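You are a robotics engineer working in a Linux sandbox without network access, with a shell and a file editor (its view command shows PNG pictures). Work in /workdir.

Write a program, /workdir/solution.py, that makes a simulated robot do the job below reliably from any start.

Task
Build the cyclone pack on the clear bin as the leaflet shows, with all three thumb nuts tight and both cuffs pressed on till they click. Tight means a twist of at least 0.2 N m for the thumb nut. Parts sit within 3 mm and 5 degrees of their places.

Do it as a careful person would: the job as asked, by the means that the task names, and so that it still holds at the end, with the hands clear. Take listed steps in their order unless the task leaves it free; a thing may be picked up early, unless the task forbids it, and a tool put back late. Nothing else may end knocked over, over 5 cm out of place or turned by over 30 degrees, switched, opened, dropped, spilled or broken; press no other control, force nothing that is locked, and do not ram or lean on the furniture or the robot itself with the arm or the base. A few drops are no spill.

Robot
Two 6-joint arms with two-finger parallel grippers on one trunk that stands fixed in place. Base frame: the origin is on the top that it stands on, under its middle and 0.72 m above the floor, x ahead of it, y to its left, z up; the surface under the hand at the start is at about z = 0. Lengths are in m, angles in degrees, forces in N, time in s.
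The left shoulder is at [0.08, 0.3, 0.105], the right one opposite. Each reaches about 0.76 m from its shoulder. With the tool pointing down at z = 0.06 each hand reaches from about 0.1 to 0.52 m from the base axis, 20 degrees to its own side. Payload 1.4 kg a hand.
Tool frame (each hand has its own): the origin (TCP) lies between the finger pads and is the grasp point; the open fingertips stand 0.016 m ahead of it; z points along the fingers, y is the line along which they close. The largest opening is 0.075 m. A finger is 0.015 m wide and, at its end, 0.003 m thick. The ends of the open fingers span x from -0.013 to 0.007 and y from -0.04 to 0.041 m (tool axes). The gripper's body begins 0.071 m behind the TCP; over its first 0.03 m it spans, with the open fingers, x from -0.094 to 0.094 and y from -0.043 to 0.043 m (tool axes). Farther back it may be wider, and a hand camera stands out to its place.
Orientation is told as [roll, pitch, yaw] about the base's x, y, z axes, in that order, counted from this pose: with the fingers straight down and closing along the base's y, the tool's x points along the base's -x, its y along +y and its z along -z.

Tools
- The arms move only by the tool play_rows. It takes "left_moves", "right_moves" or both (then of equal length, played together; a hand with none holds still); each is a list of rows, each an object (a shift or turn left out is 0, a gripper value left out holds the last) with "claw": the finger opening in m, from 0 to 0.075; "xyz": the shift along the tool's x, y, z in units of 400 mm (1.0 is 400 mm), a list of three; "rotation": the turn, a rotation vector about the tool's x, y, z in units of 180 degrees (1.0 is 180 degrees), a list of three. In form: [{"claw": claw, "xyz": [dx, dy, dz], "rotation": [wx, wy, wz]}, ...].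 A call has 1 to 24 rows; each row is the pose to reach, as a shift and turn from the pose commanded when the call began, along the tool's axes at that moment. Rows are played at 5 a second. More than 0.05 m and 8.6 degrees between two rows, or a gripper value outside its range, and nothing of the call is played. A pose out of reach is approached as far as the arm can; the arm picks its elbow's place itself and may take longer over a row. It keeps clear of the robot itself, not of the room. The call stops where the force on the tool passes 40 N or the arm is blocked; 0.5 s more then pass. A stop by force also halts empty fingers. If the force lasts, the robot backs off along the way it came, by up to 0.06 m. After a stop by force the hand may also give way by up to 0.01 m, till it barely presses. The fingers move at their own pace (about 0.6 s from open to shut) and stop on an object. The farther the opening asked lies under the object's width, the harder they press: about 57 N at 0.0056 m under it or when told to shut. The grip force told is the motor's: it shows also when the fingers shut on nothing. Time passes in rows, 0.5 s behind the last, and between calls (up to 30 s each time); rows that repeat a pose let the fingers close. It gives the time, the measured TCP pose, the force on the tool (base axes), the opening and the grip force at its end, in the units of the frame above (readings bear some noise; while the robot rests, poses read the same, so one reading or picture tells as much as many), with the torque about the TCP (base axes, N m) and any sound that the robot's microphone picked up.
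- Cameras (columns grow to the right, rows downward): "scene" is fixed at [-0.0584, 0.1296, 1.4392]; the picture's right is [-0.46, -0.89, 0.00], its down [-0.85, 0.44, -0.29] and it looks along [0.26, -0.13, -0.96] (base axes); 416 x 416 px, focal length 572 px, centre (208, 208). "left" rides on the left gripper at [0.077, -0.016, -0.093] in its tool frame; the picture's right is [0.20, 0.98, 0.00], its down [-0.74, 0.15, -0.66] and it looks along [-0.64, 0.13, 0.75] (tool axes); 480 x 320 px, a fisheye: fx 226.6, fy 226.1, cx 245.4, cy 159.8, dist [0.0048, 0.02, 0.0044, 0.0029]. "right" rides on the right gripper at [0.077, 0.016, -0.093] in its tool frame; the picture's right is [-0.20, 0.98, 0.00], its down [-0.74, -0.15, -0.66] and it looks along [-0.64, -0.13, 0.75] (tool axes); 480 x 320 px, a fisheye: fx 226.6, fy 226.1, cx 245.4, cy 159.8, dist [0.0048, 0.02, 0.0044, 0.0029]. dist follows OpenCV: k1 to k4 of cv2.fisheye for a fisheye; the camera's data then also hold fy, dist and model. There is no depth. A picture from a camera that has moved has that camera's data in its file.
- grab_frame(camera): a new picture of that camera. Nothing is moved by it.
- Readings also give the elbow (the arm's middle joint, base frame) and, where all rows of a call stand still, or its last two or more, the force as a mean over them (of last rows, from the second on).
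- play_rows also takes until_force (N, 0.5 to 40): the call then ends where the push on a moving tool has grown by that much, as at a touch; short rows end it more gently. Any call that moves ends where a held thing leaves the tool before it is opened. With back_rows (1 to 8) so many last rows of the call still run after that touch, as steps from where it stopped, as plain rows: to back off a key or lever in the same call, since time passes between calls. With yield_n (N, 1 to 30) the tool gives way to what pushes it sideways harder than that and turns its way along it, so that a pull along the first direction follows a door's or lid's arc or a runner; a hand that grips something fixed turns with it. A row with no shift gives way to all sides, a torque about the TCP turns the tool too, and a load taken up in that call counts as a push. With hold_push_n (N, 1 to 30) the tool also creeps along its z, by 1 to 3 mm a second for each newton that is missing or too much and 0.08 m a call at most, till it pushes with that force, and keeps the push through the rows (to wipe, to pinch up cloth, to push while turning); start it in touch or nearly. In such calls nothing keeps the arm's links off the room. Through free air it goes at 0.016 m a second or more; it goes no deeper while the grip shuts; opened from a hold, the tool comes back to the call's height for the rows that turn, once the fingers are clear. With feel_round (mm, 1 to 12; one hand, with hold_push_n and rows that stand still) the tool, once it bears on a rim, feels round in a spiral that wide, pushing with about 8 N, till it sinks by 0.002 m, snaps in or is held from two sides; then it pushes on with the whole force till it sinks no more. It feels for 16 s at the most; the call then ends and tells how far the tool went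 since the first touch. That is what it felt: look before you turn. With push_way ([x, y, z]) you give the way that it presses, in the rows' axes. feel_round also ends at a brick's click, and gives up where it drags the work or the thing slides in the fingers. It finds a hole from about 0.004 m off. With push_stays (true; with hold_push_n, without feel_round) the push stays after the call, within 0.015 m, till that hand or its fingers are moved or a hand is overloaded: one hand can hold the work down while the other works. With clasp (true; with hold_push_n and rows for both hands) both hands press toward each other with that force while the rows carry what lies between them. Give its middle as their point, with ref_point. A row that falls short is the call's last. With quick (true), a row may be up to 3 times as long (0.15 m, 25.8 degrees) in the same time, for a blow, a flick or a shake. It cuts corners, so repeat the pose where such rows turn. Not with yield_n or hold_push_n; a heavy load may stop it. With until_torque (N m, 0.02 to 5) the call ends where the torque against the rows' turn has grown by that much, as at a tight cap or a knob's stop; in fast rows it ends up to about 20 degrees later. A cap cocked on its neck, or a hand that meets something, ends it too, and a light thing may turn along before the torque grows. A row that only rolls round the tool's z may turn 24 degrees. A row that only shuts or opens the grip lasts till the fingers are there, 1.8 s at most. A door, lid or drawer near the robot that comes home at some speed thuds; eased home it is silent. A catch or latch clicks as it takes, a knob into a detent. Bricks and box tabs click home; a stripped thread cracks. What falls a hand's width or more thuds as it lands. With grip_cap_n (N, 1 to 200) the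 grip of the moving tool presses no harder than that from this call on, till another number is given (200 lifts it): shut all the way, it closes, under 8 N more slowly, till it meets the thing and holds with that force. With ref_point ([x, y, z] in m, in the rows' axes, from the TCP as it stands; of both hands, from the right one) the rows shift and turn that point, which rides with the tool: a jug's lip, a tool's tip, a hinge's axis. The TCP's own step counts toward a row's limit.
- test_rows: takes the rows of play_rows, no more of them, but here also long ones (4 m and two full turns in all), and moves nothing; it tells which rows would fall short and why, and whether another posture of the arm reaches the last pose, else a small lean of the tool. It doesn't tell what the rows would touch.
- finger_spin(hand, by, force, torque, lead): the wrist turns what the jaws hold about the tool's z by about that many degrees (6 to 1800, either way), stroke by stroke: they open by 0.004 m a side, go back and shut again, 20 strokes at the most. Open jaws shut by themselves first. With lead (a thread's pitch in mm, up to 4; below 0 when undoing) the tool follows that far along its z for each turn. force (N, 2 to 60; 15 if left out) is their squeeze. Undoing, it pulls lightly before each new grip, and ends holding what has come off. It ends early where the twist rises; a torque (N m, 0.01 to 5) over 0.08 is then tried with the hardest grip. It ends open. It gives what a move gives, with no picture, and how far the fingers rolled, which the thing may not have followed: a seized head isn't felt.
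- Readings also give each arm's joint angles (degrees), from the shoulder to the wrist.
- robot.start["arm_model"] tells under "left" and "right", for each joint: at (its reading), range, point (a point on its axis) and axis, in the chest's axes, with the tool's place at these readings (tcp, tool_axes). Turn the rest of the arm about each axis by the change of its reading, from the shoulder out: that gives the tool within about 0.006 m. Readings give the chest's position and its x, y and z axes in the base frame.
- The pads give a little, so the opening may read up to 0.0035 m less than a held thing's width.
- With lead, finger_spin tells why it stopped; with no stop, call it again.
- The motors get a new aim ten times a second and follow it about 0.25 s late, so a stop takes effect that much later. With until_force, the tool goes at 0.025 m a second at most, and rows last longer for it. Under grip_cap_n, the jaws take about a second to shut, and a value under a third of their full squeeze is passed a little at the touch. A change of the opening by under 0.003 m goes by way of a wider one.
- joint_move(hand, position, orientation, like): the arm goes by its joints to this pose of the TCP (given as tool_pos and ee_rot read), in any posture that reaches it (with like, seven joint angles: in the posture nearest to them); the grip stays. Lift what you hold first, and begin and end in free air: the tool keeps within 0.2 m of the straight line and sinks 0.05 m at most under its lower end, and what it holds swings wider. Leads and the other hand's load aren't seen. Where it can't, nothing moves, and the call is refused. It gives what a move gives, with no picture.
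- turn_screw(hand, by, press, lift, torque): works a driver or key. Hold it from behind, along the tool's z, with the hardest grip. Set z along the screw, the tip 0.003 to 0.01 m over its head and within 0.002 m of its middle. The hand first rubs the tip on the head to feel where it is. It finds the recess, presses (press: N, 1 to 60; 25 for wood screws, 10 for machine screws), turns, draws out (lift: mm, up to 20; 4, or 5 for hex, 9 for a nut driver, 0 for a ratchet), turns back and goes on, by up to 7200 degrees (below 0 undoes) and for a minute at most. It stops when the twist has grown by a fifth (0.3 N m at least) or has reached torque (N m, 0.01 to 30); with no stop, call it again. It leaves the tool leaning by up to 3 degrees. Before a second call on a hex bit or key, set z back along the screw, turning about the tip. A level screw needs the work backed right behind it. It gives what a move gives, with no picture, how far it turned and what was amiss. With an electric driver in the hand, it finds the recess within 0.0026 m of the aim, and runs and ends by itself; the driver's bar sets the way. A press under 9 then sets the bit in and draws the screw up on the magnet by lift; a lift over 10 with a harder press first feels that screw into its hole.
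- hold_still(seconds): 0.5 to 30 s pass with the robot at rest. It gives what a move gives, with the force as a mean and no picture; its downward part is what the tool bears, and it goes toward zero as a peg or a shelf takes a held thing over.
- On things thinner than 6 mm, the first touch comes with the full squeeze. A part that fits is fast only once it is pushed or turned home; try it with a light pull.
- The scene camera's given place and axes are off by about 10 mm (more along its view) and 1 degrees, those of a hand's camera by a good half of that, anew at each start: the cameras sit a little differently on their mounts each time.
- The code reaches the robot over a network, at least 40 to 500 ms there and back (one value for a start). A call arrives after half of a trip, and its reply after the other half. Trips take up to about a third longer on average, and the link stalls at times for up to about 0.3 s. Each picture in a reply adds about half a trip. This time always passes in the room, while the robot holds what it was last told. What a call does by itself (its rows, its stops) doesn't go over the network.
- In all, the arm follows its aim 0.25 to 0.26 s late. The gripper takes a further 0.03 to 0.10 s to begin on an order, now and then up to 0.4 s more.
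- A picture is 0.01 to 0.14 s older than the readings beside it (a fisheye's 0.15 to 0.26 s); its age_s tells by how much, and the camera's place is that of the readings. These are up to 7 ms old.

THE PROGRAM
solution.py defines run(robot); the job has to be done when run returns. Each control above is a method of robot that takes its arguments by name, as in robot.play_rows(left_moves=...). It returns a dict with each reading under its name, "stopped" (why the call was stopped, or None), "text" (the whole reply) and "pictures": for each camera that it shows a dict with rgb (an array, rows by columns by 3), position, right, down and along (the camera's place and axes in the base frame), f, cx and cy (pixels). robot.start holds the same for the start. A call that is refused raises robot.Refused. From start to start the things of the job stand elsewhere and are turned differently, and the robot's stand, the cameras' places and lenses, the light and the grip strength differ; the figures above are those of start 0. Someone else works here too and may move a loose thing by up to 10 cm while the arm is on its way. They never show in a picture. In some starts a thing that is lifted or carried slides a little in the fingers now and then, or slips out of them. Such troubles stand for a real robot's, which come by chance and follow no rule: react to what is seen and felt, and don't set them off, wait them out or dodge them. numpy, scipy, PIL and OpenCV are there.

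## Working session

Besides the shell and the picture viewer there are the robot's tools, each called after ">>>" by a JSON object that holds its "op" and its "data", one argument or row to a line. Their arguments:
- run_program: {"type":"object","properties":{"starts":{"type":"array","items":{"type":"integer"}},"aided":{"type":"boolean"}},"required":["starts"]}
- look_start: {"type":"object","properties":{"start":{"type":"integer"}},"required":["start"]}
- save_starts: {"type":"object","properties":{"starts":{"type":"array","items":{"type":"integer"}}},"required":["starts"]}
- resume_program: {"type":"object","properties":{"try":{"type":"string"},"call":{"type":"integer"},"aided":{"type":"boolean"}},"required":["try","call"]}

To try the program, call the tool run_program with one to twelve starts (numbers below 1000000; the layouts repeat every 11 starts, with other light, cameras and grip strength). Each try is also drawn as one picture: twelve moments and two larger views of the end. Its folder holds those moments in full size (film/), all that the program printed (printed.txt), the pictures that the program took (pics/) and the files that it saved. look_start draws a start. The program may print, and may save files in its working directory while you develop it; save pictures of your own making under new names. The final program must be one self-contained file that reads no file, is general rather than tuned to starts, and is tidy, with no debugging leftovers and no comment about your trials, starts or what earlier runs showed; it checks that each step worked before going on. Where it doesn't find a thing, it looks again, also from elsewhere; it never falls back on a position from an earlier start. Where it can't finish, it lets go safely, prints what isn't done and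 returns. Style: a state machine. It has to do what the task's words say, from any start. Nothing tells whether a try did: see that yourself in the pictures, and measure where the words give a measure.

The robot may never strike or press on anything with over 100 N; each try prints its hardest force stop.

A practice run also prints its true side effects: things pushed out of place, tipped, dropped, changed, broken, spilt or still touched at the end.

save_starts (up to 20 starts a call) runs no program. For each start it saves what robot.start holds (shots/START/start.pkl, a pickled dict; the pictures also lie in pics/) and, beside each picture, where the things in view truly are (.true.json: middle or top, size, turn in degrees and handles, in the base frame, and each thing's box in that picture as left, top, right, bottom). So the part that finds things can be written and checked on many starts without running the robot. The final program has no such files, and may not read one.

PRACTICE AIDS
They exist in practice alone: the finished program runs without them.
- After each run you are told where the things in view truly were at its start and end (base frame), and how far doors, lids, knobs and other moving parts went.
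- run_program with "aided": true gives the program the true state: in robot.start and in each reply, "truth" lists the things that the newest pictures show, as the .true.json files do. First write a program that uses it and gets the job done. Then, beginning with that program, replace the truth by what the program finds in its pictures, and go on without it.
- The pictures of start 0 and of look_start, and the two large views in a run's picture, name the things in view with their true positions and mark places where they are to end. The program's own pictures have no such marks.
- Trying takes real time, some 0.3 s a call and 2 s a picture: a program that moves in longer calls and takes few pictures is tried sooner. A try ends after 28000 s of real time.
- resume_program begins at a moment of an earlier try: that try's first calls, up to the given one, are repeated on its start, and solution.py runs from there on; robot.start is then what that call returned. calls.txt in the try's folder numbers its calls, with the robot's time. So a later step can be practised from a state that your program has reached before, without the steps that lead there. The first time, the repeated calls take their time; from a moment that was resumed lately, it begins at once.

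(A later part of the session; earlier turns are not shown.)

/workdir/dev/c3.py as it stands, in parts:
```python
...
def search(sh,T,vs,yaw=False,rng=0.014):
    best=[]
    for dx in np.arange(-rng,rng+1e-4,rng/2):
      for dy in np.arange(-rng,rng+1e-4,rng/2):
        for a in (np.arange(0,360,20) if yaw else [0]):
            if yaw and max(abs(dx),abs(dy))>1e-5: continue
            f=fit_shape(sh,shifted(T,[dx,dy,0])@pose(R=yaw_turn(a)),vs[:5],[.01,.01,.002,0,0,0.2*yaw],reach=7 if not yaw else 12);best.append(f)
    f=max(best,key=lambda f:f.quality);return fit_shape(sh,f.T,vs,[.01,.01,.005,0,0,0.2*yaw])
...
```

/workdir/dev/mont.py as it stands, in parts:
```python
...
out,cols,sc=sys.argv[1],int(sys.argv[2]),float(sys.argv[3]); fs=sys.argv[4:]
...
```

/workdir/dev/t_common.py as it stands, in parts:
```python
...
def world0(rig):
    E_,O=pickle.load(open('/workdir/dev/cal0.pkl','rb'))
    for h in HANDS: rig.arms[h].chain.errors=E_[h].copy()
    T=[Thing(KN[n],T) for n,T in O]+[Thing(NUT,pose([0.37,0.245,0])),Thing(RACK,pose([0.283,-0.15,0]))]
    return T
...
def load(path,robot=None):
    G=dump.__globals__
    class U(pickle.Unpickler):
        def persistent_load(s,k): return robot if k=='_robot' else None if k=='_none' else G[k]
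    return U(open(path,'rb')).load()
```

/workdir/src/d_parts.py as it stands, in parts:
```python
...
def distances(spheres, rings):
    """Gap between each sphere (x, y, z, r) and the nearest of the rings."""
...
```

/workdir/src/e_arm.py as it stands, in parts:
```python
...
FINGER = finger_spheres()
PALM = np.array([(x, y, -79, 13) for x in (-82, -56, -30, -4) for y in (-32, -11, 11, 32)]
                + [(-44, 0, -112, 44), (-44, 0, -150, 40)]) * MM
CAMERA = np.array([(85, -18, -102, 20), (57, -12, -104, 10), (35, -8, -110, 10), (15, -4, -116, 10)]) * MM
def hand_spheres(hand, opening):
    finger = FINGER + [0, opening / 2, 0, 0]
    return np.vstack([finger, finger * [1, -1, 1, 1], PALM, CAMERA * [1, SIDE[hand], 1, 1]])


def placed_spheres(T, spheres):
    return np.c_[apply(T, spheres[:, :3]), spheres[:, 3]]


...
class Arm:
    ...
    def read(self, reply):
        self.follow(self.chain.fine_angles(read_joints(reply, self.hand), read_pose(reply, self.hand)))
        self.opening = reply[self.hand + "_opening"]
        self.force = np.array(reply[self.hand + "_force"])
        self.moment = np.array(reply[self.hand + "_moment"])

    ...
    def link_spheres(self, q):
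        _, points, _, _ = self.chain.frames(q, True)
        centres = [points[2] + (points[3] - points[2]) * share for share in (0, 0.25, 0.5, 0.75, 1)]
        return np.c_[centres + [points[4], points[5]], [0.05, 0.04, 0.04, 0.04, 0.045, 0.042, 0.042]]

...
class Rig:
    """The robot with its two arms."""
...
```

```bash
cd /workdir; cat src/d_parts.py src/e_arm.py
```

```text
# ---------------------------------------------------------------- the parts (mm)

def ring(count, radius, first=0.0):
    angles = np.radians(first + 360.0 * np.arange(count) / count)
    return [(radius * math.cos(a), radius * math.sin(a)) for a in angles]


EARS = ring(3, 70.1)
CONE_HOLES = ring(6, 38.1, 30.0)
INLET = (-81.2, 0.0)


def pipe(inner, outer, low, high):
    return [(inner, low), (outer, low), (outer, high), (inner, high, 1), (inner, low)]


def plate_shape(low, high, ear_high, hole, hub):
    holes = [(x, y, hole) for x, y in CONE_HOLES] if hole else []
    solids = [(0, 0, [(0, low), (56.2, low), (56.2, high)] + hub)]
    solids += [(x, y, pipe(3.3, 8.35, low, ear_high)) for x, y in EARS]
    solids += [(x, y, [(r + 0.01, high), (r, high), (r, low), (r + 0.01, low)]) for x, y, r in holes]
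    return Shape(solids, holes)


def plate_bulk(high, ear_low, ear_high, *hub):
    return [(0, 0, 0, 56.2, 0, high), *[(x, y, 0, 8.4, ear_low, ear_high) for x, y in EARS],
            *[(0, 0, 0, r, 0, z) for r, z in hub]]


class Kind:
    """A sort of part.

    bulk lists rings (x, y, inner, outer, low, high) that enclose it. It is gripped where it is
    width wide, with the fingertips at the height tips. seat is the height of its foot in the
    pack, and entry the height at which its foot begins to meet what guides it.
    """

    def __init__(self, name, shape, bulk, width=0.0, tips=0.0, seat=0.0, entry=0.0):
        self.name, self.shape, self.bulk = name, shape, np.array(bulk, float) * MM
        self.width, self.tips, self.seat, self.entry = width * MM, tips * MM, seat * MM, entry * MM
        self.height = self.bulk[:, 5].max()
        self.radius = (np.hypot(self.bulk[:, 0], self.bulk[:, 1]) + self.bulk[:, 3]).max()
        self.eared = self.radius > 0.06
        points = []
        for x, y, _, outer, low, high in self.bulk:
            for radius in np.arange(outer, 0, -0.014):
                for z in np.linspace(low, high, 2 + int((high - low) / 0.02) * (radius == outer)):
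                    points += [(x + u, y + v, z) for u, v in ring(max(4, int(radius / 0.002)), radius)]
        self.skin = np.array(points)


def turned(profile):
    return Shape([(0, 0, profile)])


TUBE = Kind("red dust tube",
            turned([(0, 0), (15.8, 0), (15.8, 22.8), (23.9, 22.8), (23.9, 26), (15.9, 26), (15.9, 78),
                    (13, 78, 1), (13, 20), (0, 20)]),
            [(0, 0, 0, 16, 0, 78), (0, 0, 0, 24, 22, 26)], width=32, tips=57, seat=14, entry=27)
INLET_CUFF = Kind("green inlet cuff",
                  turned([(11, 0), (16.2, 0), (16.2, 33), (14.5, 36), (11, 36, 1), (11, 0)]),
                  [(0, 0, 0, 16.3, 0, 36)], width=31, tips=13, seat=62, entry=71)
SHROUD = Kind("mesh shroud",
              turned([(0, 0), (28.2, 0), (28.2, 52), (26, 52), (25.9, 49.4), (16.6, 49.4, 1),
                      (16.6, 20), (0, 20)]),
              [(0, 0, 0, 28.2, 0, 52)], width=56, tips=36, seat=40, entry=92)
CARRIER = Kind("black cone carrier", plate_shape(0, 5, 19, 10.6, [(7.55, 5), (7.55, 43), (0, 43)]),
               plate_bulk(5, 0, 19, (7.6, 43)), width=15, tips=20, seat=104, entry=145)
CONE = Kind("purple cone",
            turned([(0, 0), (4.2, 0), (11, 30), (12.45, 30), (12.45, 44), (9.9, 44, 1), (2, 3), (0, 3)]),
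            [(0, 0, 0, 12.5, 30, 44), (0, 0, 0, 10.5, 15, 30), (0, 0, 0, 7.5, 0, 15)],
            width=25, tips=33, seat=79, entry=109)
GASKET = Kind("orange gasket",
              plate_shape(0, 4.2, 4.2, 6.35, [(12.2, 4.2), (12.2, 15.3), (8.5, 15.3, 1), (8.5, 1), (0, 1)]),
              plate_bulk(4.2, 0, 4.2, (12.2, 15.3)), width=24, tips=6.5, seat=123, entry=147)
PLATE = Kind("grey vortex plate",
             plate_shape(12, 16, 16, 3.3, [(16.2, 16), (16.2, 36), (13, 36, 1), (13, 17), (0, 17)]),
             plate_bulk(16, 12, 16, (16.3, 36)), width=32, tips=19, seat=115, entry=135)
FILTER = Kind("white pleated filter", turned(pipe(17.1, 22.2, 0, 32)),
              [(0, 0, 0, 22.4, 0, 32)], width=44, tips=12, seat=131, entry=151)
SLEEVE = Kind("blue foam sleeve", turned(pipe(23.1, 28.9, 0, 31)),
              [(0, 0, 0, 29, 0, 31)], width=57, tips=11, seat=131, entry=163)
LID = Kind("purple filter lid",
           plate_shape(0, 4.3, 4.3, 0, [(33.3, 4.3), (33.3, 33.7), (29.1, 38.6), (16.4, 38.6), (16.4, 50),
                                        (10.6, 50), (10.6, 60), (8.5, 60, 1), (8.5, 40), (0, 40)]),
           plate_bulk(4.3, 0, 4.3, (33.4, 38.6), (16.4, 50), (11, 60)), width=32, tips=40.5,
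           seat=131, entry=163)
NUT = Kind("thumb nut",
           turned([(0, 0), (12.45, 0), (12.45, 14.5), (5.6, 14.5), (5.1, 15.5, 1), (0, 15.5)]),
           [(0, 0, 0, 12.6, 0, 15)], width=25, tips=3.5, seat=135, entry=145)
OUTLET_CUFF = Kind("yellow outlet cuff",
                   turned([(10.6, 0), (16, 0), (16, 14), (14.8, 14), (14.8, 28), (10.6, 28, 1), (10.6, 0)]),
                   [(0, 0, 0, 16.1, 0, 28)], width=31, tips=7, seat=181, entry=191)

SQUARE = [(75.3, 75.3, 5), (-75.3, 75.3, 5), (-75.3, -75.3, 5), (75.3, -75.3, 5)]
BIN = Kind("clear bin",
           Shape([(0, 0, [(53, 98.7), (57, 98.7), (57, 104), (53, 104), (53, 98.7)]),
                  (0, 0, [(0, 11.5), (11.4, 11.5), (11.4, 26.5, 1), (0, 26.5)]),
                  (0, 0, [(61.1, 5), (61.1, 22.1, 1), (56.1, 22.1), (56.1, 11.5, 1), (0, 11.5)]),
                  (*INLET, [(0, 33), (16.3, 33), (16.3, 62), (11.4, 62, 1), (11.4, 70.7), (0, 70.7)]),
                  *[(x, y, [(0, 92.5), (8.4, 92.5), (8.4, 104), (3, 104), (3, 144.5), (0, 144.5)])
                    for x, y in EARS]],
                 lines=list(zip(SQUARE, SQUARE[1:] + SQUARE[:1]))),
           [(0, 0, 0, 75, 0, 7), *[(x, y, 0, 30, 0, 8) for x, y in ring(4, 75, 45)],
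            (0, 0, 53, 57, 0, 104), (0, 0, 53, 61, 0, 22), (0, 0, 0, 11.4, 0, 27),
            (*INLET, 0, 16.3, 33, 62), (*INLET, 0, 11.4, 62, 71), (-68, 0, 0, 15, 33, 62),
            *[(x, y, 0, 8.4, 92, 104) for x, y in EARS], *[(x, y, 0, 3, 104, 145) for x, y in EARS]])
RACK = Kind("wooden rack", Shape([]),
            [(x, y, 0, 27, 0, 40) for x in (-37, 0, 37) for y in (-19, 19)])


class Thing:
    """A part in the room and its pose."""

    def __init__(self, kind, T):
        self.kind, self.T, self.fitted = kind, T, False

    def bulk(self):
        """Upright rings that enclose it."""
        rings = self.kind.bulk.copy()
        if lean_of(self.T) < 8:
            rings[:, :2] = apply(self.T, np.c_[rings[:, :2], rings[:, 4:].mean(1)])[:, :2]
            rings[:, 4:] += self.T[2, 3]
            return rings
        points = apply(self.T, self.kind.skin)
        size = 4 * MM
        return np.c_[points[:, :2], np.tile([0, size], (len(points), 1)), points[:, 2:] + [-size, 0]]


def distances(spheres, rings):
    """Gap between each sphere (x, y, z, r) and the nearest of the rings."""
    low, high = spheres[:, :3].min(0) - 0.07, spheres[:, :3].max(0) + 0.07
    near = (rings[:, :2] + rings[:, 3:4] > low[:2]).all(1) & (rings[:, :2] - rings[:, 3:4] < high[:2]).all(1)
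    rings = rings[near & (rings[:, 5] > low[2])]
    x, y, z = spheres.T[:3, :, None]
    out = np.hypot(x - rings[:, 0], y - rings[:, 1])
    radial = np.maximum(np.where(rings[:, 2] > 0, rings[:, 2] - out, -1.0), out - rings[:, 3])
    axial = np.maximum(rings[:, 4] - z, z - rings[:, 5])
    outside = np.hypot(np.maximum(radial, 0), np.maximum(axial, 0))
    gaps = (outside + np.minimum(np.maximum(radial, axial), 0)).min(1, initial=0.1)
    return gaps - spheres[:, 3]


# ---------------------------------------------------------------- the hand's body

def finger_spheres():
    """One finger in the tool frame, with y counted outwards from its pad."""
    spheres = []
    for z in (14.5, 11, 7, 2.5, -3, -9, -16, -24, -33, -44, -56):
        radius = np.interp(-z, [-16, 12, 45, 60], [3, 7.6, 22, 25]) / 2
        back = np.interp(-z, [-16, -8, 40, 60], [-6, -12, -55, -75]) + radius
        front = 7 - radius
        count = 2 + int((front - back) / max(4.5, 1.5 * radius))
        spheres += [(x, radius, z, radius) for x in np.linspace(back, front, count)]
    return np.array(spheres + [(-88, 14, -60, 12)]) * MM


FINGER = finger_spheres()
PALM = np.array([(x, y, -79, 13) for x in (-82, -56, -30, -4) for y in (-32, -11, 11, 32)]
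                + [(-44, 0, -112, 44), (-44, 0, -150, 40)]) * MM
CAMERA = np.array([(85, -18, -102, 20), (57, -12, -104, 10), (35, -8, -110, 10), (15, -4, -116, 10)]) * MM


def hand_spheres(hand, opening):
    finger = FINGER + [0, opening / 2, 0, 0]
    return np.vstack([finger, finger * [1, -1, 1, 1], PALM, CAMERA * [1, SIDE[hand], 1, 1]])


def placed_spheres(T, spheres):
    return np.c_[apply(T, spheres[:, :3]), spheres[:, 3]]


# ---------------------------------------------------------------- moving an arm

class Arm:
    """One arm: what it reads, what it was told, and moves in true coordinates."""

    def __init__(self, rig, hand):
        start = rig.robot.start
        self.rig, self.hand = rig, hand
        self.chain = Chain(start["arm_model"][hand], np.array(start["chest position"]))
        self.q = read_joints(start, hand)
        self.drift = np.zeros(6)
        self.read(start)
        self.command = self.chain.forward(self.q)
        self.claw, self.stopped = self.opening, False

    def read(self, reply):
        self.follow(self.chain.fine_angles(read_joints(reply, self.hand), read_pose(reply, self.hand)))
        self.opening = reply[self.hand + "_opening"]
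        self.force = np.array(reply[self.hand + "_force"])
        self.moment = np.array(reply[self.hand + "_moment"])

    def follow(self, q):
        self.drift = np.clip(self.drift + (q - self.q) / Chain.PLAY, -1, 1)
        self.q = q

    def pose(self):
        """Where the tool truly is."""
        return self.chain.true_pose(self.q, self.drift)

    def rows(self, commands, claw=None):
        """Rows for play_rows that lead through the commanded poses."""
        rows, back = [], inverse(self.command)
        for T in commands:
            step = back @ T
            rows.append({"xyz": (step[:3, 3] / 0.4).tolist(),
                         "rotation": (turn_vector(step[:3, :3]) / math.pi).tolist()})
            if claw is not None:
                rows[-1]["claw"] = float(np.clip(claw, 0, 0.075))
        return rows

    def play(self, commands, claw=None, **options):
        """Plays the commanded poses; returns the last reply."""
        self.claw = self.claw if claw is None else claw
        for first in range(0, len(commands), 24):
            chunk = commands[first:first + 24]
            reply = self.rig.call("play_rows", **{self.hand + "_moves": self.rows(chunk, claw)}, **options)
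            self.command = chunk[-1]
            self.stopped = bool(reply["stopped"]) or "out of reach" in reply["text"]
            if self.stopped or "hold_push_n" in options or "yield_n" in options:
                self.command = self.chain.forward(self.q)
            if self.stopped:
                break
        return reply

    def along(self, path, pace=1.0):
        """Commanded poses, a row apart, that follow a path of joint angles and ease in and out."""
        fine = [path[0]]
        for a, b in zip(path, path[1:]):
            count = 1 + int(np.abs(b - a).max() / 0.04)
            fine += [a + (b - a) * k / count for k in range(1, count + 1)]
        poses = [self.chain.forward(q) for q in fine]
        steps = [gap(A, B) for A, B in zip(poses, poses[1:])]
        length = np.cumsum([0] + [max(norm(s[:3]) / 0.04, norm(s[3:]) / 0.13, 1e-9) for s in steps]) / pace
        count = int(length[-1]) + 3
        speed = np.minimum(1.0, 0.4 * np.minimum(np.arange(count) + 1, count - np.arange(count)))
        marks = np.cumsum(speed) / speed.sum() * length[-1]
        return [self.chain.forward(np.array([np.interp(m, length, joint) for joint in np.array(fine).T]))
                for m in marks]

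    def travel(self, path, claw=None, pace=1.0):
        """Follows a path of joint angles; returns whether nothing stopped it."""
        commands = self.along([self.q, *path], pace)
        self.play(commands + commands[-1:] * 2, claw)
        return not self.stopped

    def line(self, step, row=0.01):
        """Commanded poses that go on by step (shift and turn) from the present command."""
        count = 1 + int(max(norm(step[:3]) / row, norm(step[3:]) / max(0.01, min(0.13, 8 * row))))
        return [nudged(self.command, step * k / count) for k in range(1, count + 1)]

    def shift(self, shift, row=0.01, **options):
        return self.play(self.line(np.r_[shift, 0, 0, 0], row), **options)

    def glide(self, T, row=0.01, **options):
        """Goes straight to the true pose T, as far as the joints' friction lets it."""
        aim = self.chain.forward(self.q) @ inverse(self.chain.true_pose(self.q)) @ T
        return self.play(self.line(gap(self.command, aim), row), **options)

    def settle(self, T, within, tries=4):
        """Nudges the tool until its point is within (level, upright, turn) of T."""
        for _ in range(tries + 1):
            miss = gap(self.pose(), T)
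            if norm(miss[:2]) < within[0] and abs(miss[2]) < within[1] and norm(miss[3:]) < within[2]:
                return True
            if _ < tries:
                commands = self.line(0.8 * miss, min(0.005, max(1e-4, 0.51 * norm(miss[:3]))))
                self.play(commands + commands[-1:])
        return False

    def grip(self, claw, **options):
        return self.play([self.command] * 3, claw, **options)

    def look(self):
        time.sleep(0.25)
        picture = self.rig.call("grab_frame", camera=self.hand)["pictures"][self.hand]
        return View(picture, self.hand, self.chain, self.q, self.drift, self.opening)

    def link_spheres(self, q):
        _, points, _, _ = self.chain.frames(q, True)
        centres = [points[2] + (points[3] - points[2]) * share for share in (0, 0.25, 0.5, 0.75, 1)]
        return np.c_[centres + [points[4], points[5]], [0.05, 0.04, 0.04, 0.04, 0.045, 0.042, 0.042]]

    def spheres(self):
        return np.vstack([placed_spheres(self.pose(), hand_spheres(self.hand, self.opening)),
                          self.link_spheres(self.q)])


class Rig:
    """The robot with its two arms."""

    def __init__(self, robot):
        self.robot = robot
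        self.arms = {hand: Arm(self, hand) for hand in HANDS}

    def call(self, name, **arguments):
        reply = getattr(self.robot, name)(**arguments)
        if "left_tool_pos" in reply:
            for arm in self.arms.values():
                arm.read(reply)
        return reply
```

```bash
cd /workdir; cat src/f_plan.py dev/t_common.py dev/t1.py
```

```text
# ---------------------------------------------------------------- planning

PAD = np.array([-1.0, 0.0, 9.0]) * MM
TRUNK = np.array([(0, 0, 0, 0.06, 0, 0.6)])
BASES = np.array([(0.06, y + dy, 0, r, 0, z) for y in (-0.3, 0.3)
                  for dy, r, z in ((0, 0.07, 0.15), (-0.065, 0.05, 0.02), (0.065, 0.05, 0.02))])
LEAFLET = np.array([(0.685 + 0.25 * z, y, 0, 0.1, z, z + 0.05)
                    for y in np.arange(-0.04, 0.36, 0.05) for z in np.arange(0, 0.3, 0.05)])
NEXT_TABLES = np.array([(x, y, 0, 0.1, 0, z) for x in np.arange(0.15, 0.75, 0.06)
                        for y, z in ((-0.52, 0.1), (0.54, 0.06))])
FIXTURES = np.vstack([TRUNK, BASES, LEAFLET, NEXT_TABLES])


def grasp_pose(kind, bearing, tilt):
    """The tool's pose in the frame of a part that it grips."""
    R = tool_axes(bearing, tilt)
    angle = math.radians(abs(tilt))
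    height = kind.tips + 7 * MM * math.cos(angle) + 8 * MM * math.sin(angle)
    return pose(UP * height - R @ PAD, R)


def clearance(spheres, rings):
    return distances(spheres, rings).min()


class Reach:
    """A straight way down to a pose of the tool, with its joint angles and what it costs."""

    def __init__(self, bearing, T, rise, path, opening, room, cost):
        self.bearing, self.T, self.rise, self.path = bearing, T, rise, path
        self.opening, self.room, self.cost = opening, room, cost


def plan_reach(arm, bearing, T, rise, width, slacks, rings):
    """The way from rise above T down to T with the fingers round something width wide, or None."""
    top = arm.chain.solve(shifted(T, UP * rise))
    if top is None:
        return None
    best = None
    for slack in slacks:
        opening = min(0.075, width + 2 * slack)
        body = hand_spheres(arm.hand, opening)
        spheres = np.vstack([placed_spheres(shifted(T, UP * z), body)
                             for z in np.linspace(0, rise, 2 + int(rise / 0.03))])
        room = clearance(spheres, rings)
        if spheres[:, 2].min() > 0 and (best is None or room > best[0] + 0.5 * MM and best[0] < 5 * MM):
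            best = room, opening
        if room > 5 * MM:
            break
    if best is None or best[0] < 1.0 * MM:
        return None
    path = [top, arm.chain.solve(T)]
    if path[-1] is None or clearance(arm.link_spheres(path[-1])[2:], rings) < 5 * MM:
        return None
    limits = arm.chain.limits
    spare = np.degrees(np.minimum(np.array(path) - limits[:, 0], limits[:, 1] - np.array(path)).min())
    cost = 3 * math.exp(-best[0] / (4 * MM)) + math.exp(-(spare - 3) / 4) + 0.15 * abs(path[-1][5])
    return Reach(bearing, T, rise, path, best[1], best[0], cost)


def raised(arm, q, rise):
    """Joint angles with the tool higher by rise, leaning it further where that is needed."""
    T = shifted(arm.chain.true_pose(q), UP * rise)
    out = T[:3, 3] - arm.chain.points[0]
    axis = np.cross(out, UP) / norm(out[:2])
    for lean in range(0, 60, 8):
        found = arm.chain.solve(nudged(T, np.r_[0, 0, 0, axis * math.radians(lean)]))
        if found is not None:
            return found
    return None


def path_room(arm, path, body, rings, enough):
    """The least gap along a path of joint angles; near its ends a gap counts for more."""
    samples = [path[0]]
    for a, b in zip(path, path[1:]):
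        count = 1 + int(np.abs((b - a) * [1, 1, 1, 0.6, 0.5, 0.4]).max() / 0.025)
        samples += [a + (b - a) * k / count for k in range(1, count + 1)]
    flaw = arm.chain.true_angles(path[-1], 0.0) - path[-1]
    ends = [arm.chain.frames(q + flaw, True)[0] for q in (path[0], path[-1])]
    least = np.inf
    for k in np.random.default_rng(0).permutation(len(samples)):
        T = arm.chain.frames(samples[k] + flaw, True)[0]
        spheres = placed_spheres(T, body)
        if k % 3 == 0:
            spheres = np.vstack([spheres, arm.link_spheres(samples[k] + flaw)[2:]])
        room = min(clearance(spheres, rings), (spheres[:, 2] - spheres[:, 3]).min())
        away = min(norm(gap(T, end) * [1, 1, 1, 0.1, 0.1, 0.1]) for end in ends)
        least = min(least, room + max(0.0, 12 * MM - 0.3 * away))
        if least < enough:
            break
    return least


def plan_route(arm, start, goal, body, rings):
    """A path of joint angles from start to goal that keeps body clear of the rings, or None."""
    rises = (0, 0.03, 0.07, 0.12, 0.18)
    ups = [[q if not rise else raised(arm, q, rise) for rise in rises] for q in (start, goal)]
    best, best_room = None, 5 * MM
    for i, j in sorted(np.ndindex(len(rises), len(rises)), key=sum):
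        if ups[0][i] is None or ups[1][j] is None:
            continue
        path = [start] + [ups[0][i]] * (i > 0) + [ups[1][j]] * (j > 0) + [goal]
        room = path_room(arm, path, body, rings, best_room)
        if room > best_room:
            best, best_room = path, room
        if best_room > 14 * MM:
            break
    return best


class Transfer:
    """How one hand takes a part and brings it to its seat."""

    def __init__(self, arm, tilt, pick, place, seat, cost):
        self.arm, self.tilt, self.pick, self.place, self.seat, self.cost = arm, tilt, pick, place, seat, cost


def plan_transfers(arm, thing, seat, rings):
    """Ways for the arm to take the thing to the pose seat, the best first."""
    kind, found = thing.kind, []
    rise = max(kind.entry + 8 * MM, 0.114 * (kind in (TUBE, SHROUD)), 0.133 * (kind is CONE),
               0.154 * (kind is PLATE)) - kind.seat
    lift = min(kind.height - kind.tips + 0.022, 0.045)
    for tilt in (20, 26, 14, 32, 38, 46):
        extra = abs(tilt - 20) / 25
        if found and found[0].cost < extra + 0.3:
            continue
        places = {}
        for bearing in range(0, 360, 15):
            T = seat @ grasp_pose(kind, bearing, tilt)
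            reach = plan_reach(arm, bearing, T, rise, kind.width, (3 * MM,), rings)
            if reach:
                places[bearing] = reach
        for bearing in range(0, 360, 15):
            fitting = [reach for key, reach in places.items() if not kind.eared or (key - bearing) % 120 == 0]
            T = thing.T @ grasp_pose(kind, bearing, tilt)
            pick = fitting and plan_reach(arm, bearing, T, lift, kind.width, (8 * MM, 5.5 * MM, 4 * MM), rings)
            if pick:
                place = min(fitting, key=lambda reach: reach.cost)
                found.append(Transfer(arm, tilt, pick, place, seat @ pose(R=yaw_turn(place.bearing - bearing)),
                                      pick.cost + place.cost + extra))
        found.sort(key=lambda transfer: transfer.cost)
    return found
import pickle
np.set_printoptions(suppress=True,linewidth=200)
KN=dict(tube=TUBE,shroud=SHROUD,carrier=CARRIER,cone=CONE,gasket=GASKET,plate=PLATE,filter=FILTER,sleeve=SLEEVE,lid=LID,nut=NUT,green=INLET_CUFF,yellow=OUTLET_CUFF,bin=BIN)
def world0(rig):
    E_,O=pickle.load(open('/workdir/dev/cal0.pkl','rb'))
    for h in HANDS: rig.arms[h].chain.errors=E_[h].copy()
    T=[Thing(KN[n],T) for n,T in O]+[Thing(NUT,pose([0.37,0.245,0])),Thing(RACK,pose([0.283,-0.15,0]))]
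    return T
def seat_of(bin_,kind,k):
    xy={CONE:CONE_HOLES,NUT:EARS,INLET_CUFF:[INLET]}.get(kind,[(0,0)])[k]
    return bin_.T@pose([xy[0]*MM,xy[1]*MM,kind.seat])
STEPS=[(TUBE,0),(INLET_CUFF,0),(SHROUD,0),(CARRIER,0)]+[(CONE,k) for k in range(6)]+[(GASKET,0),(PLATE,0),(FILTER,0),(SLEEVE,0),(LID,0)]+[(NUT,k) for k in range(3)]+[(OUTLET_CUFF,0)]
_G=globals().copy()
def dump(obj,path):
    G=dump.__globals__;ids={id(v):k for k,v in G.items() if isinstance(v,Kind) or (isinstance(v,type) and v.__module__==Kind.__module__)}
    class P(pickle.Pickler):
        def persistent_id(s,o):
            if id(o) in ids: return ids[id(o)]
            if type(o).__name__=='Robot': return '_robot'
            if callable(o) and getattr(o,'__name__','')=='counted': return '_none'
        def reducer_override(s,o):
            if isinstance(o,View): return (object.__new__,(View,),dict(o.__dict__,gradient=None))
            if id(type(o)) in ids: return (object.__new__,(type(o),),o.__dict__)
            return NotImplemented
    with open(path,'wb') as f: P(f).dump(obj)
def load(path,robot=None):
    G=dump.__globals__
    class U(pickle.Unpickler):
        def persistent_load(s,k): return robot if k=='_robot' else None if k=='_none' else G[k]
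    return U(open(path,'rb')).load()
import os
LOG=[]
def mm(x): return (np.array(x)*np.r_[[1e3]*3,[57.3]*3][:len(x)]).round(2)
def run(robot):
    rig=Rig(robot);call=rig.call;N=[0]
    def counted(name,**kw):
        r=call(name,**kw);N[0]+=1
        if r.get('stopped'): print('   stopped:',r['stopped'])
        if name!='grab_frame':
            extra=[l for l in r['text'].split('\n') if not l.startswith(('time','left_','right_','chest','left joints','right joints'))]
            if extra: print('   text:',extra)
        return r
    if RESUME:
        N[0],arms,W=load(RESUME)
        for h in HANDS: arms[h].rig=rig
        rig.arms=arms
        for t in W:
            if t.fitted: t.T[2,3]=t.kind.seat
    else: W=world0(rig)
    rig.call=counted
    B=[t for t in W if t.kind is BIN][0]
    try:
        for n,(kind,k) in enumerate(STEPS):
            if n<sum(t.fitted for t in W): continue
            if n>=LAST: break
            for a in rig.arms.values(): a.rig=None
            dump((N[0],rig.arms,W),f'state{n}.pkl')
            for a in rig.arms.values(): a.rig=rig
            print('==',n,kind.name,'call',N[0]);step(rig,W,B,kind,k,n)
    finally: dump(LOG,'log.pkl')
def look(arm,tag,W,**kw):
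    v=arm.look();import copy;w=copy.copy(v);LOG.append((tag,w,[(t.kind.name,t.T.copy(),t.fitted) for t in W],kw));return v
def park(arm,W):
    q=arm.chain.solve(pose([0.27,0.3*SIDE[arm.hand],0.2],tool_axes(0,30)))
    if np.abs(q-arm.q).max()>0.1:
        r=plan_route(arm,arm.q,q,hand_spheres(arm.hand,arm.opening),np.vstack([FIXTURES]+[t.bulk() for t in W]));arm.travel(r[1:])
def step(rig,W,B,kind,k,n):
    th=[t for t in W if t.kind is kind and not t.fitted][0];arm=rig.arms['left' if th.T[1,3]>0 else 'right']
    park(rig.arms['left' if arm.hand=='right' else 'right'],W)
    rings=np.vstack([FIXTURES]+[t.bulk() for t in W if t is not th]);f=plan_transfers(arm,th,seat_of(B,kind,k),rings)[0]
    print(arm.hand,'tilt',f.tilt,f.pick.bearing,f.place.bearing)
    arm.travel(plan_route(arm,arm.q,f.pick.path[0],hand_spheres(arm.hand,max(arm.opening,f.pick.opening)),np.vstack([rings,th.bulk()]))[1:],claw=f.pick.opening)
    v=look(arm,(n,'pre'),W);others=[(t.kind.shape,t.T) for t in W if t is not th and t.kind is not RACK]
    fit=fit_shapes([(kind.shape,th.T)],[v],[.003,.003,.0003,0,0,0.1*kind.eared],th.T,others,6);print(' pre',round(fit.quality,2),fit.count,mm(fit.step),mm(fit.spread));th.T=fit.T@th.T
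    G=grasp_pose(kind,f.pick.bearing,f.tilt);T=th.T@G
    arm.glide(shifted(T,UP*0.008),0.008);arm.glide(T,0.002);print(' at',mm(gap(T,arm.pose())));ok=arm.settle(T,(0.0007,0.0012,0.02));print(' settled',ok,mm(gap(T,arm.pose())))
    look(arm,(n,'open'),W)
    r=arm.grip(0.0,grip_cap_n=GRIP.get(kind,200));r=arm.grip(0.0);print(' grip',arm.opening,r[arm.hand+'_gripper_force'],mm(gap(T,arm.pose())))
    held=inverse(arm.pose())@th.T;c=apply(held,[0,0,kind.tips+0.008]);held[1,3]-=c[1]
    arm.shift(UP*f.pick.rise,0.008)
    frame=pose([0,0,kind.tips+0.008],yaw_turn(f.pick.bearing))
    def inhand(tag):
        v=look(arm,(n,tag),W,held=held,frame=frame,kind=kind.name);T=v.tool@held
        fit=fit_shapes([(kind.shape,T)],[v],[.0007,.0003,.0007,.006,.03,0.02*kind.eared],T@frame,[],4);print(' ',tag,round(fit.quality,2),fit.count,mm(fit.step),mm(fit.spread))
        return v,inverse(v.tool)@fit.T@T
    v,held2=inhand('lifted')
    body=np.vstack([hand_spheres(arm.hand,kind.width),np.c_[apply(held,kind.skin),np.zeros(len(kind.skin))]])
    arm.travel(plan_route(arm,arm.q,f.place.path[0],body,rings)[1:],pace=0.7)
    seat=f.seat;up=kind.entry-kind.seat+0.005
    arm.glide(shifted(seat,UP*up)@inverse(held2),0.006)
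    for it in range(2):
        v,held2=inhand('hover')
        pack=[(t.kind.shape,t.T) for t in W if t.fitted or t is B]
        fit=fit_shapes(pack,[v],[.001]*3+[.003]*3,shifted(B.T,UP*0.12),[(kind.shape,v.tool@held2)],4);print('  pack',round(fit.quality,2),fit.count,mm(fit.step),mm(fit.spread))
        seat=fit.T@f.seat;H=shifted(seat,UP*up)@inverse(held2);print('  part off',mm(gap(shifted(seat,UP*up),arm.pose()@held2)))
        if it==0: ok=arm.settle(H,(0.0004,0.002,0.006),5);print('  settled',ok,mm(gap(H,arm.pose())))
    def state(tag): 
        g=gap(seat,arm.pose()@held2);print('  ',tag,mm(g),arm.force,arm.moment,arm.opening);return g[2]
    state('before');r=arm.shift(-UP*(up+0.008),0.003,until_force=8);z=state('down')
    if z>0.003:
        look(arm,(n,'stuck'),W,held=held,frame=frame,kind=kind.name)
        way=(arm.command[:3,:3].T@-UP).tolist()
        r=arm.play([arm.command]*2,hold_push_n=PUSH.get(kind,12),feel_round=3,push_way=way);z=state('felt')
        if z>0.003: r=arm.shift(-UP*(z+0.012),0.003,until_force=12);z=state('down2')
    if kind in PUSH:
        for F in (10,20,30):
            arm.play([arm.command]*8,hold_push_n=F,push_way=(arm.command[:3,:3].T@-UP).tolist());state('push')
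    look(arm,(n,'seated'),W,held=held,frame=frame,kind=kind.name)
    arm.grip(min(0.075,kind.width+0.007),grip_cap_n=200);state('opened');th.T=f.seat;th.fitted=True
    arm.glide(shifted(arm.pose(),UP*f.place.rise),0.008);look(arm,(n,'after'),W)
GRIP={};PUSH={INLET_CUFF:28,OUTLET_CUFF:28}
```

View /workdir/start0/pics/000_scene.png

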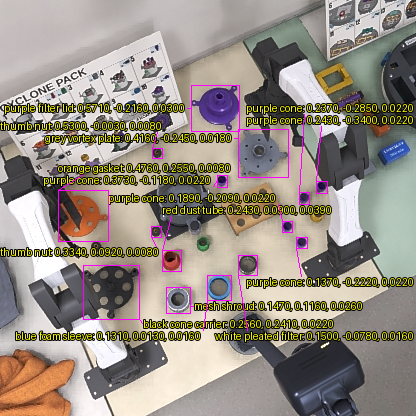

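```bash
cd /workdir; cat dev/dv.py dev/t2.py dev/p1.py dev/mont.py; ls runs runs/010_start0; python3 - <<'E'
import pickle,numpy as np
o=pickle.load(open('runs/011_start0/out.pkl','rb'))
print(len(o))
for T,q,t,a,b in o[:12]: print(T[:3,3].round(3),round(a*1e3,1),round(b*1e3,1),t[-300:].replace('\n',' | '))
E
```

```text
import os,glob,pickle,sys
os.environ['OPENBLAS_NUM_THREADS']='1'
for f in sorted(glob.glob('/workdir/src/*.py')): exec(compile(open(f).read(),f,'exec'),globals())
np.set_printoptions(suppress=True,linewidth=200)
def oldviews(path,chains=None):
    log=pickle.load(open(path,'rb'));st=log[0][2]
    chains=chains or {h:Chain(st['arm_model'][h],np.array(st['chest position'])) for h in HANDS}
    V=[];last=st;dr={h:np.zeros(6) for h in HANDS}
    for k,c,r in log:
        if k!='pic':
            for h in HANDS:
                d=read_joints(r,h)-read_joints(last,h); dr[h]=np.where(abs(d)>0.004,np.sign(d),dr[h])
            last=r;continue
        if c!='scene': V.append(View(r['pictures'][c],c,chains[c],read_joints(last,c),dr[c],last[c+'_opening']))
    return st,chains,V
def oldmasks(V):
    masks={}
    for h in HANDS:
        g=np.array([cv2.cvtColor(v.rgb,cv2.COLOR_RGB2GRAY) for v in V if v.hand==h])
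        masks[h]=cv2.erode((np.percentile(g,85,axis=0)>95).astype(np.uint8),np.ones((9,9),np.uint8))
    return masks
class Crop:
    """upright pinhole crop around a point"""
    def __init__(s,v,c,half,n=400):
        s.v=v;s.c=np.array(c,float);e=v.T[:3,3];s.D=norm(s.c-e);z=(s.c-e)/s.D;x=np.cross(z,UP);x/=norm(x);y=np.cross(z,x)
        s.R=np.c_[x,y,z];s.n=n;s.k=n/2/half
        g=(np.arange(n)-n/2+0.5)/s.k;P=s.c+g[None,:,None]*x+g[:,None,None]*y
        uv=v.project(P).astype(np.float32);s.im=cv2.remap(v.rgb[:,:,::-1],uv[...,0],uv[...,1],cv2.INTER_CUBIC)
        s.el=np.degrees(np.arcsin(-z[2]))
    def px(s,P):
        X=(np.asarray(P)-s.v.T[:3,3])@s.R;return X[...,:2]/X[...,2:]*s.D*s.k+s.n/2-0.5
    def dots(s,P,col=(0,255,0),r=0):
        for u in s.px(P).reshape(-1,2):
            if abs(u).max()<5000: cv2.circle(s.im,(int(round(u[0])),int(round(u[1]))),r,col,-1)
    def gamma(s,g): s.im=(255*(s.im/255.)**g).astype(np.uint8)
    def text(s,t): cv2.putText(s.im,t,(3,14),0,0.45,(0,255,255),1)
def sheet(ims,cols,out='/workdir/v/a.png'):
    ims=list(ims);H=max(i.shape[0] for i in ims);W=max(i.shape[1] for i in ims)
    ims=[cv2.copyMakeBorder(i,0,H-i.shape[0],0,W-i.shape[1],0) for i in ims]
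    while len(ims)%cols: ims.append(ims[0]*0)
    cv2.imwrite(out,np.vstack([np.hstack(ims[i:i+cols]) for i in range(0,len(ims),cols)]))
def run(robot):
    rig=Rig(robot);world0(rig);arm=rig.arms['right'];rng=np.random.default_rng(0);out=[]
    arm.travel([arm.chain.solve(pose([0.27,-0.27,0.2],tool_axes(0,30)))])
    base=np.array([(0.06,-0.3,0,0.05,0,0.14)]);pole=np.array([(0,0,0,0.05,0,0.6)])
    while len(out)<260:
        T=pose([rng.uniform(0.03,0.28),rng.uniform(-0.36,0.05),rng.uniform(0.015,0.07)],tool_axes(rng.uniform(-180,180),rng.uniform(-10,45)))
        q=arm.chain.solve(T)
        if q is None: continue
        S=np.vstack([placed_spheres(T,hand_spheres('right',0.075)),arm.link_spheres(q)[2:]]);c=min(clearance(S,base),clearance(S,pole))
        if not -0.005<c<0.04 and rng.random()>0.05*(c>0): continue
        u=raised(arm,q,0.07)
        if u is None: continue
        path=[arm.q+(u-arm.q)*k/10 for k in range(1,11)]+[q]
        r=robot.test_rows(right_moves=arm.rows([arm.chain.forward(p) for p in path]))
        if len(out)<3: print(r)
        out.append((T,q,r['text'],clearance(S,base),clearance(S,pole)))
    pickle.dump(out,open('out.pkl','wb'))
from dv import *
exec(open('/workdir/dev/t_common.py').read())
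class R: start=pickle.load(open('shots/0/start.pkl','rb'))
rig=Rig(R);W=world0(rig);B=[t for t in W if t.kind is BIN][0]
for kind,k in STEPS:
    t0=time.time();th=[t for t in W if t.kind is kind and not t.fitted][0];arm=rig.arms['left' if th.T[1,3]>0 else 'right']
    rings=np.vstack([FIXTURES]+[t.bulk() for t in W if t is not th]);F=plan_transfers(arm,th,seat_of(B,kind,k),rings);t1=time.time()
    if not F: print(kind.name,'none');th.T=seat_of(B,kind,k);th.fitted=True;continue
    f=F[0];held=inverse(f.pick.T)@th.T;body=np.vstack([hand_spheres(arm.hand,kind.width),np.c_[apply(held,kind.skin),np.zeros(len(kind.skin))]])
    r1=plan_route(arm,arm.q,f.pick.path[0],hand_spheres(arm.hand,f.pick.opening),np.vstack([rings,th.bulk()]));r2=plan_route(arm,f.pick.path[0],f.place.path[0],body,rings);arm.q=f.place.path[0]
    print(f'{kind.name:22}',arm.hand,len(F),'tilt',f.tilt,'pick',wrap(f.pick.bearing+yaw_of(th.T))//1,round(f.pick.room*1e3,1),round(f.pick.opening*1e3),'place',wrap(f.place.bearing),round(f.place.room*1e3,1),'cost',round(f.cost,2),'routes',r1 and len(r1),r2 and len(r2),'t',round(t1-t0,1),round(time.time()-t1,1))
    th.T=f.seat;th.fitted=True
import sys,cv2,numpy as np
# mont.py out cols scale [rot] files...
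out,cols,sc=sys.argv[1],int(sys.argv[2]),float(sys.argv[3]); fs=sys.argv[4:]
rot=fs[0]=='rot'
if rot: fs=fs[1:]
ims=[]
for f in fs:
    im=cv2.imread(f)
    if rot: im=im[::-1,::-1]
    im=cv2.resize(im,None,fx=sc,fy=sc,interpolation=cv2.INTER_CUBIC if sc>1 else cv2.INTER_AREA)
    cv2.putText(im,f.split('/')[-1][:-4],(4,14),0,0.5,(0,255,255),1); ims.append(im)
H=max(i.shape[0] for i in ims);W=max(i.shape[1] for i in ims)
ims=[cv2.copyMakeBorder(i,0,H-i.shape[0],0,W-i.shape[1],0) for i in ims]
while len(ims)%cols: ims.append(ims[0]*0)
cv2.imwrite(out,np.vstack([np.hstack(ims[i:i+cols]) for i in range(0,len(ims),cols)]))
runs:
002_start5
003_start0
004_start0
004_start2
004_start5
005_start0
006_start0
006_start3
007_start0
008_start0
009_start0
010_start0
011_start0

runs/010_start0:
calls.txt
film
film.png
log.pkl
pics
printed.txt
solution.py
state3.pkl
state4.pkl
state5.pkl
260
[0.158 0.021 0.019] 55.0 21.4 every row is in reach
[ 0.116 -0.184  0.068] 39.2 55.0 every row is in reach
[ 0.246 -0.336  0.036] 27.7 55.0 every row is in reach
[0.181 0.035 0.019] 55.0 6.3 every row is in reach
[ 0.174 -0.198  0.07 ] 31.1 55.0 every row is in reach
[ 0.217 -0.324  0.038] 37.4 55.0 every row is in reach
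[ 0.073 -0.123  0.044] 27.0 15.3 every row is in reach
[ 0.057 -0.104  0.038] 55.0 -1.2 every row is in reach
[ 0.176 -0.06   0.044] 55.0 20.5 every row is in reach
[ 0.033 -0.162  0.025] 21.7 44.7 right hand would fall short: row 11 (row 11: the arm would meet the robot's body; short by 0.034 m and 0.0 degrees; no clear posture reaches the last pose from here)
[ 0.174 -0.301  0.016] -4.8 55.0 right hand would fall short: row 11 (row 11: the arm would meet the robot's body; short by 0.071 m and 0.0 degrees; no clear posture reaches the last pose from here; it does with the tool turned by [-4.0, 13.0, -6.0] degrees about the base axes)
[ 0.184 -0.227  0.054] 18.9 55.0 every row is in reach
```

```bash
cd /workdir; cat > dev/q1.py <<'E'
from dv import *
exec(open('/workdir/dev/t_common.py').read())
class R: start=pickle.load(open('shots/0/start.pkl','rb'))
rig=Rig(R);W=world0(rig);arm=rig.arms['right']
o=pickle.load(open('runs/011_start0/out.pkl','rb'))
rows=[]
for T,q,t,a,b in o:
    bad='row 11' in t
    S=np.vstack([placed_spheres(T,hand_spheres('right',0.075)),arm.link_spheres(q)[2:]])
    nf=2*len(FINGER);groups=dict(f=slice(0,nf),p=slice(nf,nf+len(PALM)),c=slice(nf+len(PALM),nf+len(PALM)+len(CAMERA)),l=slice(nf+len(PALM)+len(CAMERA),None))
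    d=distances(S,np.array([(0.06,-0.3,0,0.05,0,0.14)]));e=distances(S,np.array([(0,0,0,0.05,0,0.6)]))
    k=d.argmin() if a<b else e.argmin()
    g=[n for n,s in groups.items() if k in range(len(S))[s]][0]
    import re
    sh=re.search(r'short by ([\d.]+)',t)
    rows.append((min(a,b),'base' if a<b else 'pole',g,bad,sh and sh.group(1),S[k,:3].round(3),'body' in t, t[:60] if not bad and 'every' not in t else ''))
for w in('base','pole'):
    print(w)
    for r in sorted([r for r in rows if r[1]==w],key=lambda r:r[0]):
        if r[3] or r[0]<0.012: print(round(r[0]*1e3,1),*r[2:])
E
python3 dev/q1.py
```

```text
base
-4.8 c True 0.071 [ 0.096 -0.259  0.091] True 
-3.7 c True 0.058 [ 0.126 -0.294  0.104] True 
-3.7 c True 0.041 [ 0.086 -0.239  0.09 ] True 
-3.1 c False 0.021 [ 0.054 -0.312  0.157] True right hand would fall short: row 10, 11 (row 10: the arm wou
-2.8 c True 0.014 [ 0.099 -0.246  0.142] True 
-2.6 c True 0.054 [ 0.125 -0.318  0.088] True 
-2.3 c True 0.034 [ 0.065 -0.281  0.158] True 
-2.1 c True 0.007 [ 0.025 -0.269  0.158] True 
-2.0 c True 0.009 [ 0.095 -0.247  0.151] True 
-1.3 c True 0.064 [ 0.117 -0.262  0.054] True 
-1.3 c True 0.046 [ 0.086 -0.236  0.082] True 
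-1.1 f False 0.01 [ 0.121 -0.303  0.09 ] True right hand would fall short: row 10, 11 (row 10: the arm wou
-0.9 f True 0.052 [ 0.074 -0.241  0.097] True 
-0.7 f True 0.068 [ 0.121 -0.294  0.092] True 
0.3 f True 0.046 [ 0.059 -0.238  0.093] True 
0.4 c False None [ 0.079 -0.233  0.144] False 
0.5 c False None [ 0.    -0.262  0.063] False 
0.8 c False None [ 0.096 -0.247  0.155] False 
1.3 f False 0.015 [ 0.02  -0.251  0.09 ] False right hand would fall short: row 9, 10, 11 (row 9: joint 4 a
1.5 c False 0.006 [ 0.105 -0.244  0.047] True right hand would fall short: row 10, 11 (row 10: the arm wou
1.5 c True 0.039 [ 0.127 -0.326  0.079] True 
2.0 c True 0.045 [ 0.131 -0.288  0.088] True 
2.0 c True 0.055 [ 0.116 -0.345  0.05 ] True 
2.3 f True 0.047 [ 0.045 -0.237  0.085] True 
2.4 c True 0.044 [ 0.119 -0.342  0.087] True 
2.7 f True 0.025 [ 0.108 -0.256  0.112] True 
2.8 c False None [ 0.108 -0.245  0.132] False 
3.0 f True 0.054 [ 0.102 -0.25   0.092] True 
3.1 c False None [ 0.127 -0.278  0.15 ] False 
3.2 c True 0.029 [ 0.119 -0.257  0.099] True 
3.6 c True 0.01 [ 0.132 -0.314  0.109] True 
3.7 c True 0.033 [ 0.134 -0.298  0.107] True 
3.7 c True 0.042 [ 0.058 -0.274  0.164] True 
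3.9 c True 0.011 [ 0.121 -0.342  0.099] True 
4.0 c True 0.009 [ 0.088 -0.231  0.097] True 
4.1 c False None [ 0.077 -0.228  0.136] False 
4.7 c False None [ 0.135 -0.305  0.129] False 
4.7 c True 0.01 [ 0.104 -0.24   0.108] True 
4.8 c False None [ 0.078 -0.228  0.146] False 
5.1 c True 0.014 [ 0.104 -0.239  0.116] True 
5.9 f True 0.015 [ 0.105 -0.249  0.113] True 
5.9 f True 0.025 [ 0.127 -0.29   0.126] True 
6.0 c True 0.03 [-0.012 -0.276  0.131] True 
6.2 c False None [ 0.077 -0.229  0.152] False 
6.6 c False None [ 0.127 -0.264  0.074] False 
7.0 f True 0.037 [ 0.108 -0.25   0.087] True 
7.1 f True 0.06 [ 0.12  -0.266  0.091] True 
8.3 f True 0.013 [ 0.018 -0.243  0.116] True 
8.4 f True 0.052 [ 0.081 -0.233  0.079] True 
8.7 f True 0.026 [ 0.125 -0.273  0.119] True 
9.1 f True 0.018 [ 0.131 -0.299  0.113] True 
9.4 c True 0.055 [ 0.119 -0.247  0.065] True 
9.6 c True 0.059 [ 0.138 -0.284  0.075] True 
9.8 c False None [ 0.136 -0.277  0.127] False 
9.9 f True 0.053 [ 0.046 -0.229  0.074] True 
10.0 p False None [ 0.099 -0.238  0.131] False 
11.1 c False None [ 0.106 -0.233  0.138] False 
11.8 f True 0.017 [ 0.133 -0.287  0.112] True 
11.9 f False 0.016 [ 0.014 -0.242  0.109] False right hand would fall short: row 9, 10, 11 (row 9: joint 4 a
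11.9 c False None [ 0.142 -0.295  0.129] False 
12.7 f True 0.046 [ 0.134 -0.31   0.083] True 
12.8 f True 0.045 [ 0.047 -0.226  0.084] True 
14.7 f True 0.014 [ 0.136 -0.293  0.112] True 
14.7 c True 0.016 [ 0.127 -0.266  0.163] True 
15.0 f True 0.042 [ 0.043 -0.225  0.087] True 
16.3 f True 0.039 [ 0.129 -0.263  0.072] True 
20.3 c True 0.06 [ 0.052 -0.289  0.18 ] True 
21.1 f True 0.027 [ 0.133 -0.339  0.08 ] True 
21.7 f True 0.034 [ 0.055 -0.216  0.072] True 
23.8 f True 0.026 [ 0.077 -0.216  0.093] True 
24.9 f True 0.016 [ 0.088 -0.218  0.084] True 
27.0 f True 0.016 [ 0.095 -0.218  0.115] True 
37.7 f True 0.01 [ 0.092 -0.206  0.084] True 
pole
-4.7 f False None [0.054 0.02  0.113] False 
-4.5 c False None [ 0.065 -0.002  0.113] False 
-4.5 f False None [0.039 0.042 0.093] False 
-4.4 c False None [ 0.065 -0.011  0.109] False 
-4.3 f False None [0.044 0.037 0.121] False 
-4.1 c False None [-0.006  0.066  0.104] False 
-3.3 f False None [ 0.012 -0.057  0.136] False 
-3.3 c False None [ 0.033 -0.058  0.118] False 
-3.0 f False None [ 0.046 -0.037  0.096] False 
-2.7 f False None [ 0.059 -0.008  0.143] False 
-1.2 l False None [ 0.016 -0.089  0.217] False 
-0.8 c False None [0.047 0.05  0.111] False 
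-0.7 l False None [ 0.008 -0.091  0.225] False 
-0.5 c False None [0.062 0.032 0.135] False 
-0.2 c False None [0.069 0.011 0.134] False 
-0.1 l False None [ 0.089 -0.012  0.296] False 
0.4 l False None [ 0.082 -0.042  0.209] False 
0.6 c False None [ 0.022 -0.067  0.162] False 
1.0 l False 0.019 [ 0.002 -0.093  0.229] False right hand would fall short: row 9, 10, 11 (row 9: joint 4 a
1.2 l False None [ 0.071 -0.06   0.215] False 
2.4 c False None [0.072 0.011 0.12 ] False 
3.2 c False None [0.072 0.012 0.072] False 
3.6 f False None [0.06  0.027 0.121] False 
3.7 c False None [ 0.073 -0.005  0.125] False 
4.5 c False None [ 0.074 -0.006  0.077] False 
5.0 c False None [ 0.074 -0.011  0.176] False 
5.2 f False None [0.064 0.021 0.124] False 
6.3 f False None [0.041 0.055 0.109] False 
6.3 c False None [0.055 0.053 0.063] False 
6.5 c False None [ 0.041 -0.065  0.076] False 
6.8 l False 0.017 [-0.032 -0.094  0.188] False right hand would fall short: row 10, 11 (row 10: joint 6 at 
9.1 l False None [ 0.094 -0.038  0.208] False 
9.4 f False None [ 0.062 -0.036  0.082] False 
9.4 f False None [ 0.068 -0.021  0.172] False 
9.5 f False None [0.069 0.02  0.089] False 
9.8 f False None [ 0.053 -0.048  0.133] False 
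9.8 f True 0.006 [ 0.015 -0.07   0.122] True 
9.9 f False None [ 0.067 -0.027  0.104] False 
10.2 c False None [ 0.075 -0.028  0.145] False 
11.3 f False None [ 0.073 -0.01   0.117] False 
```

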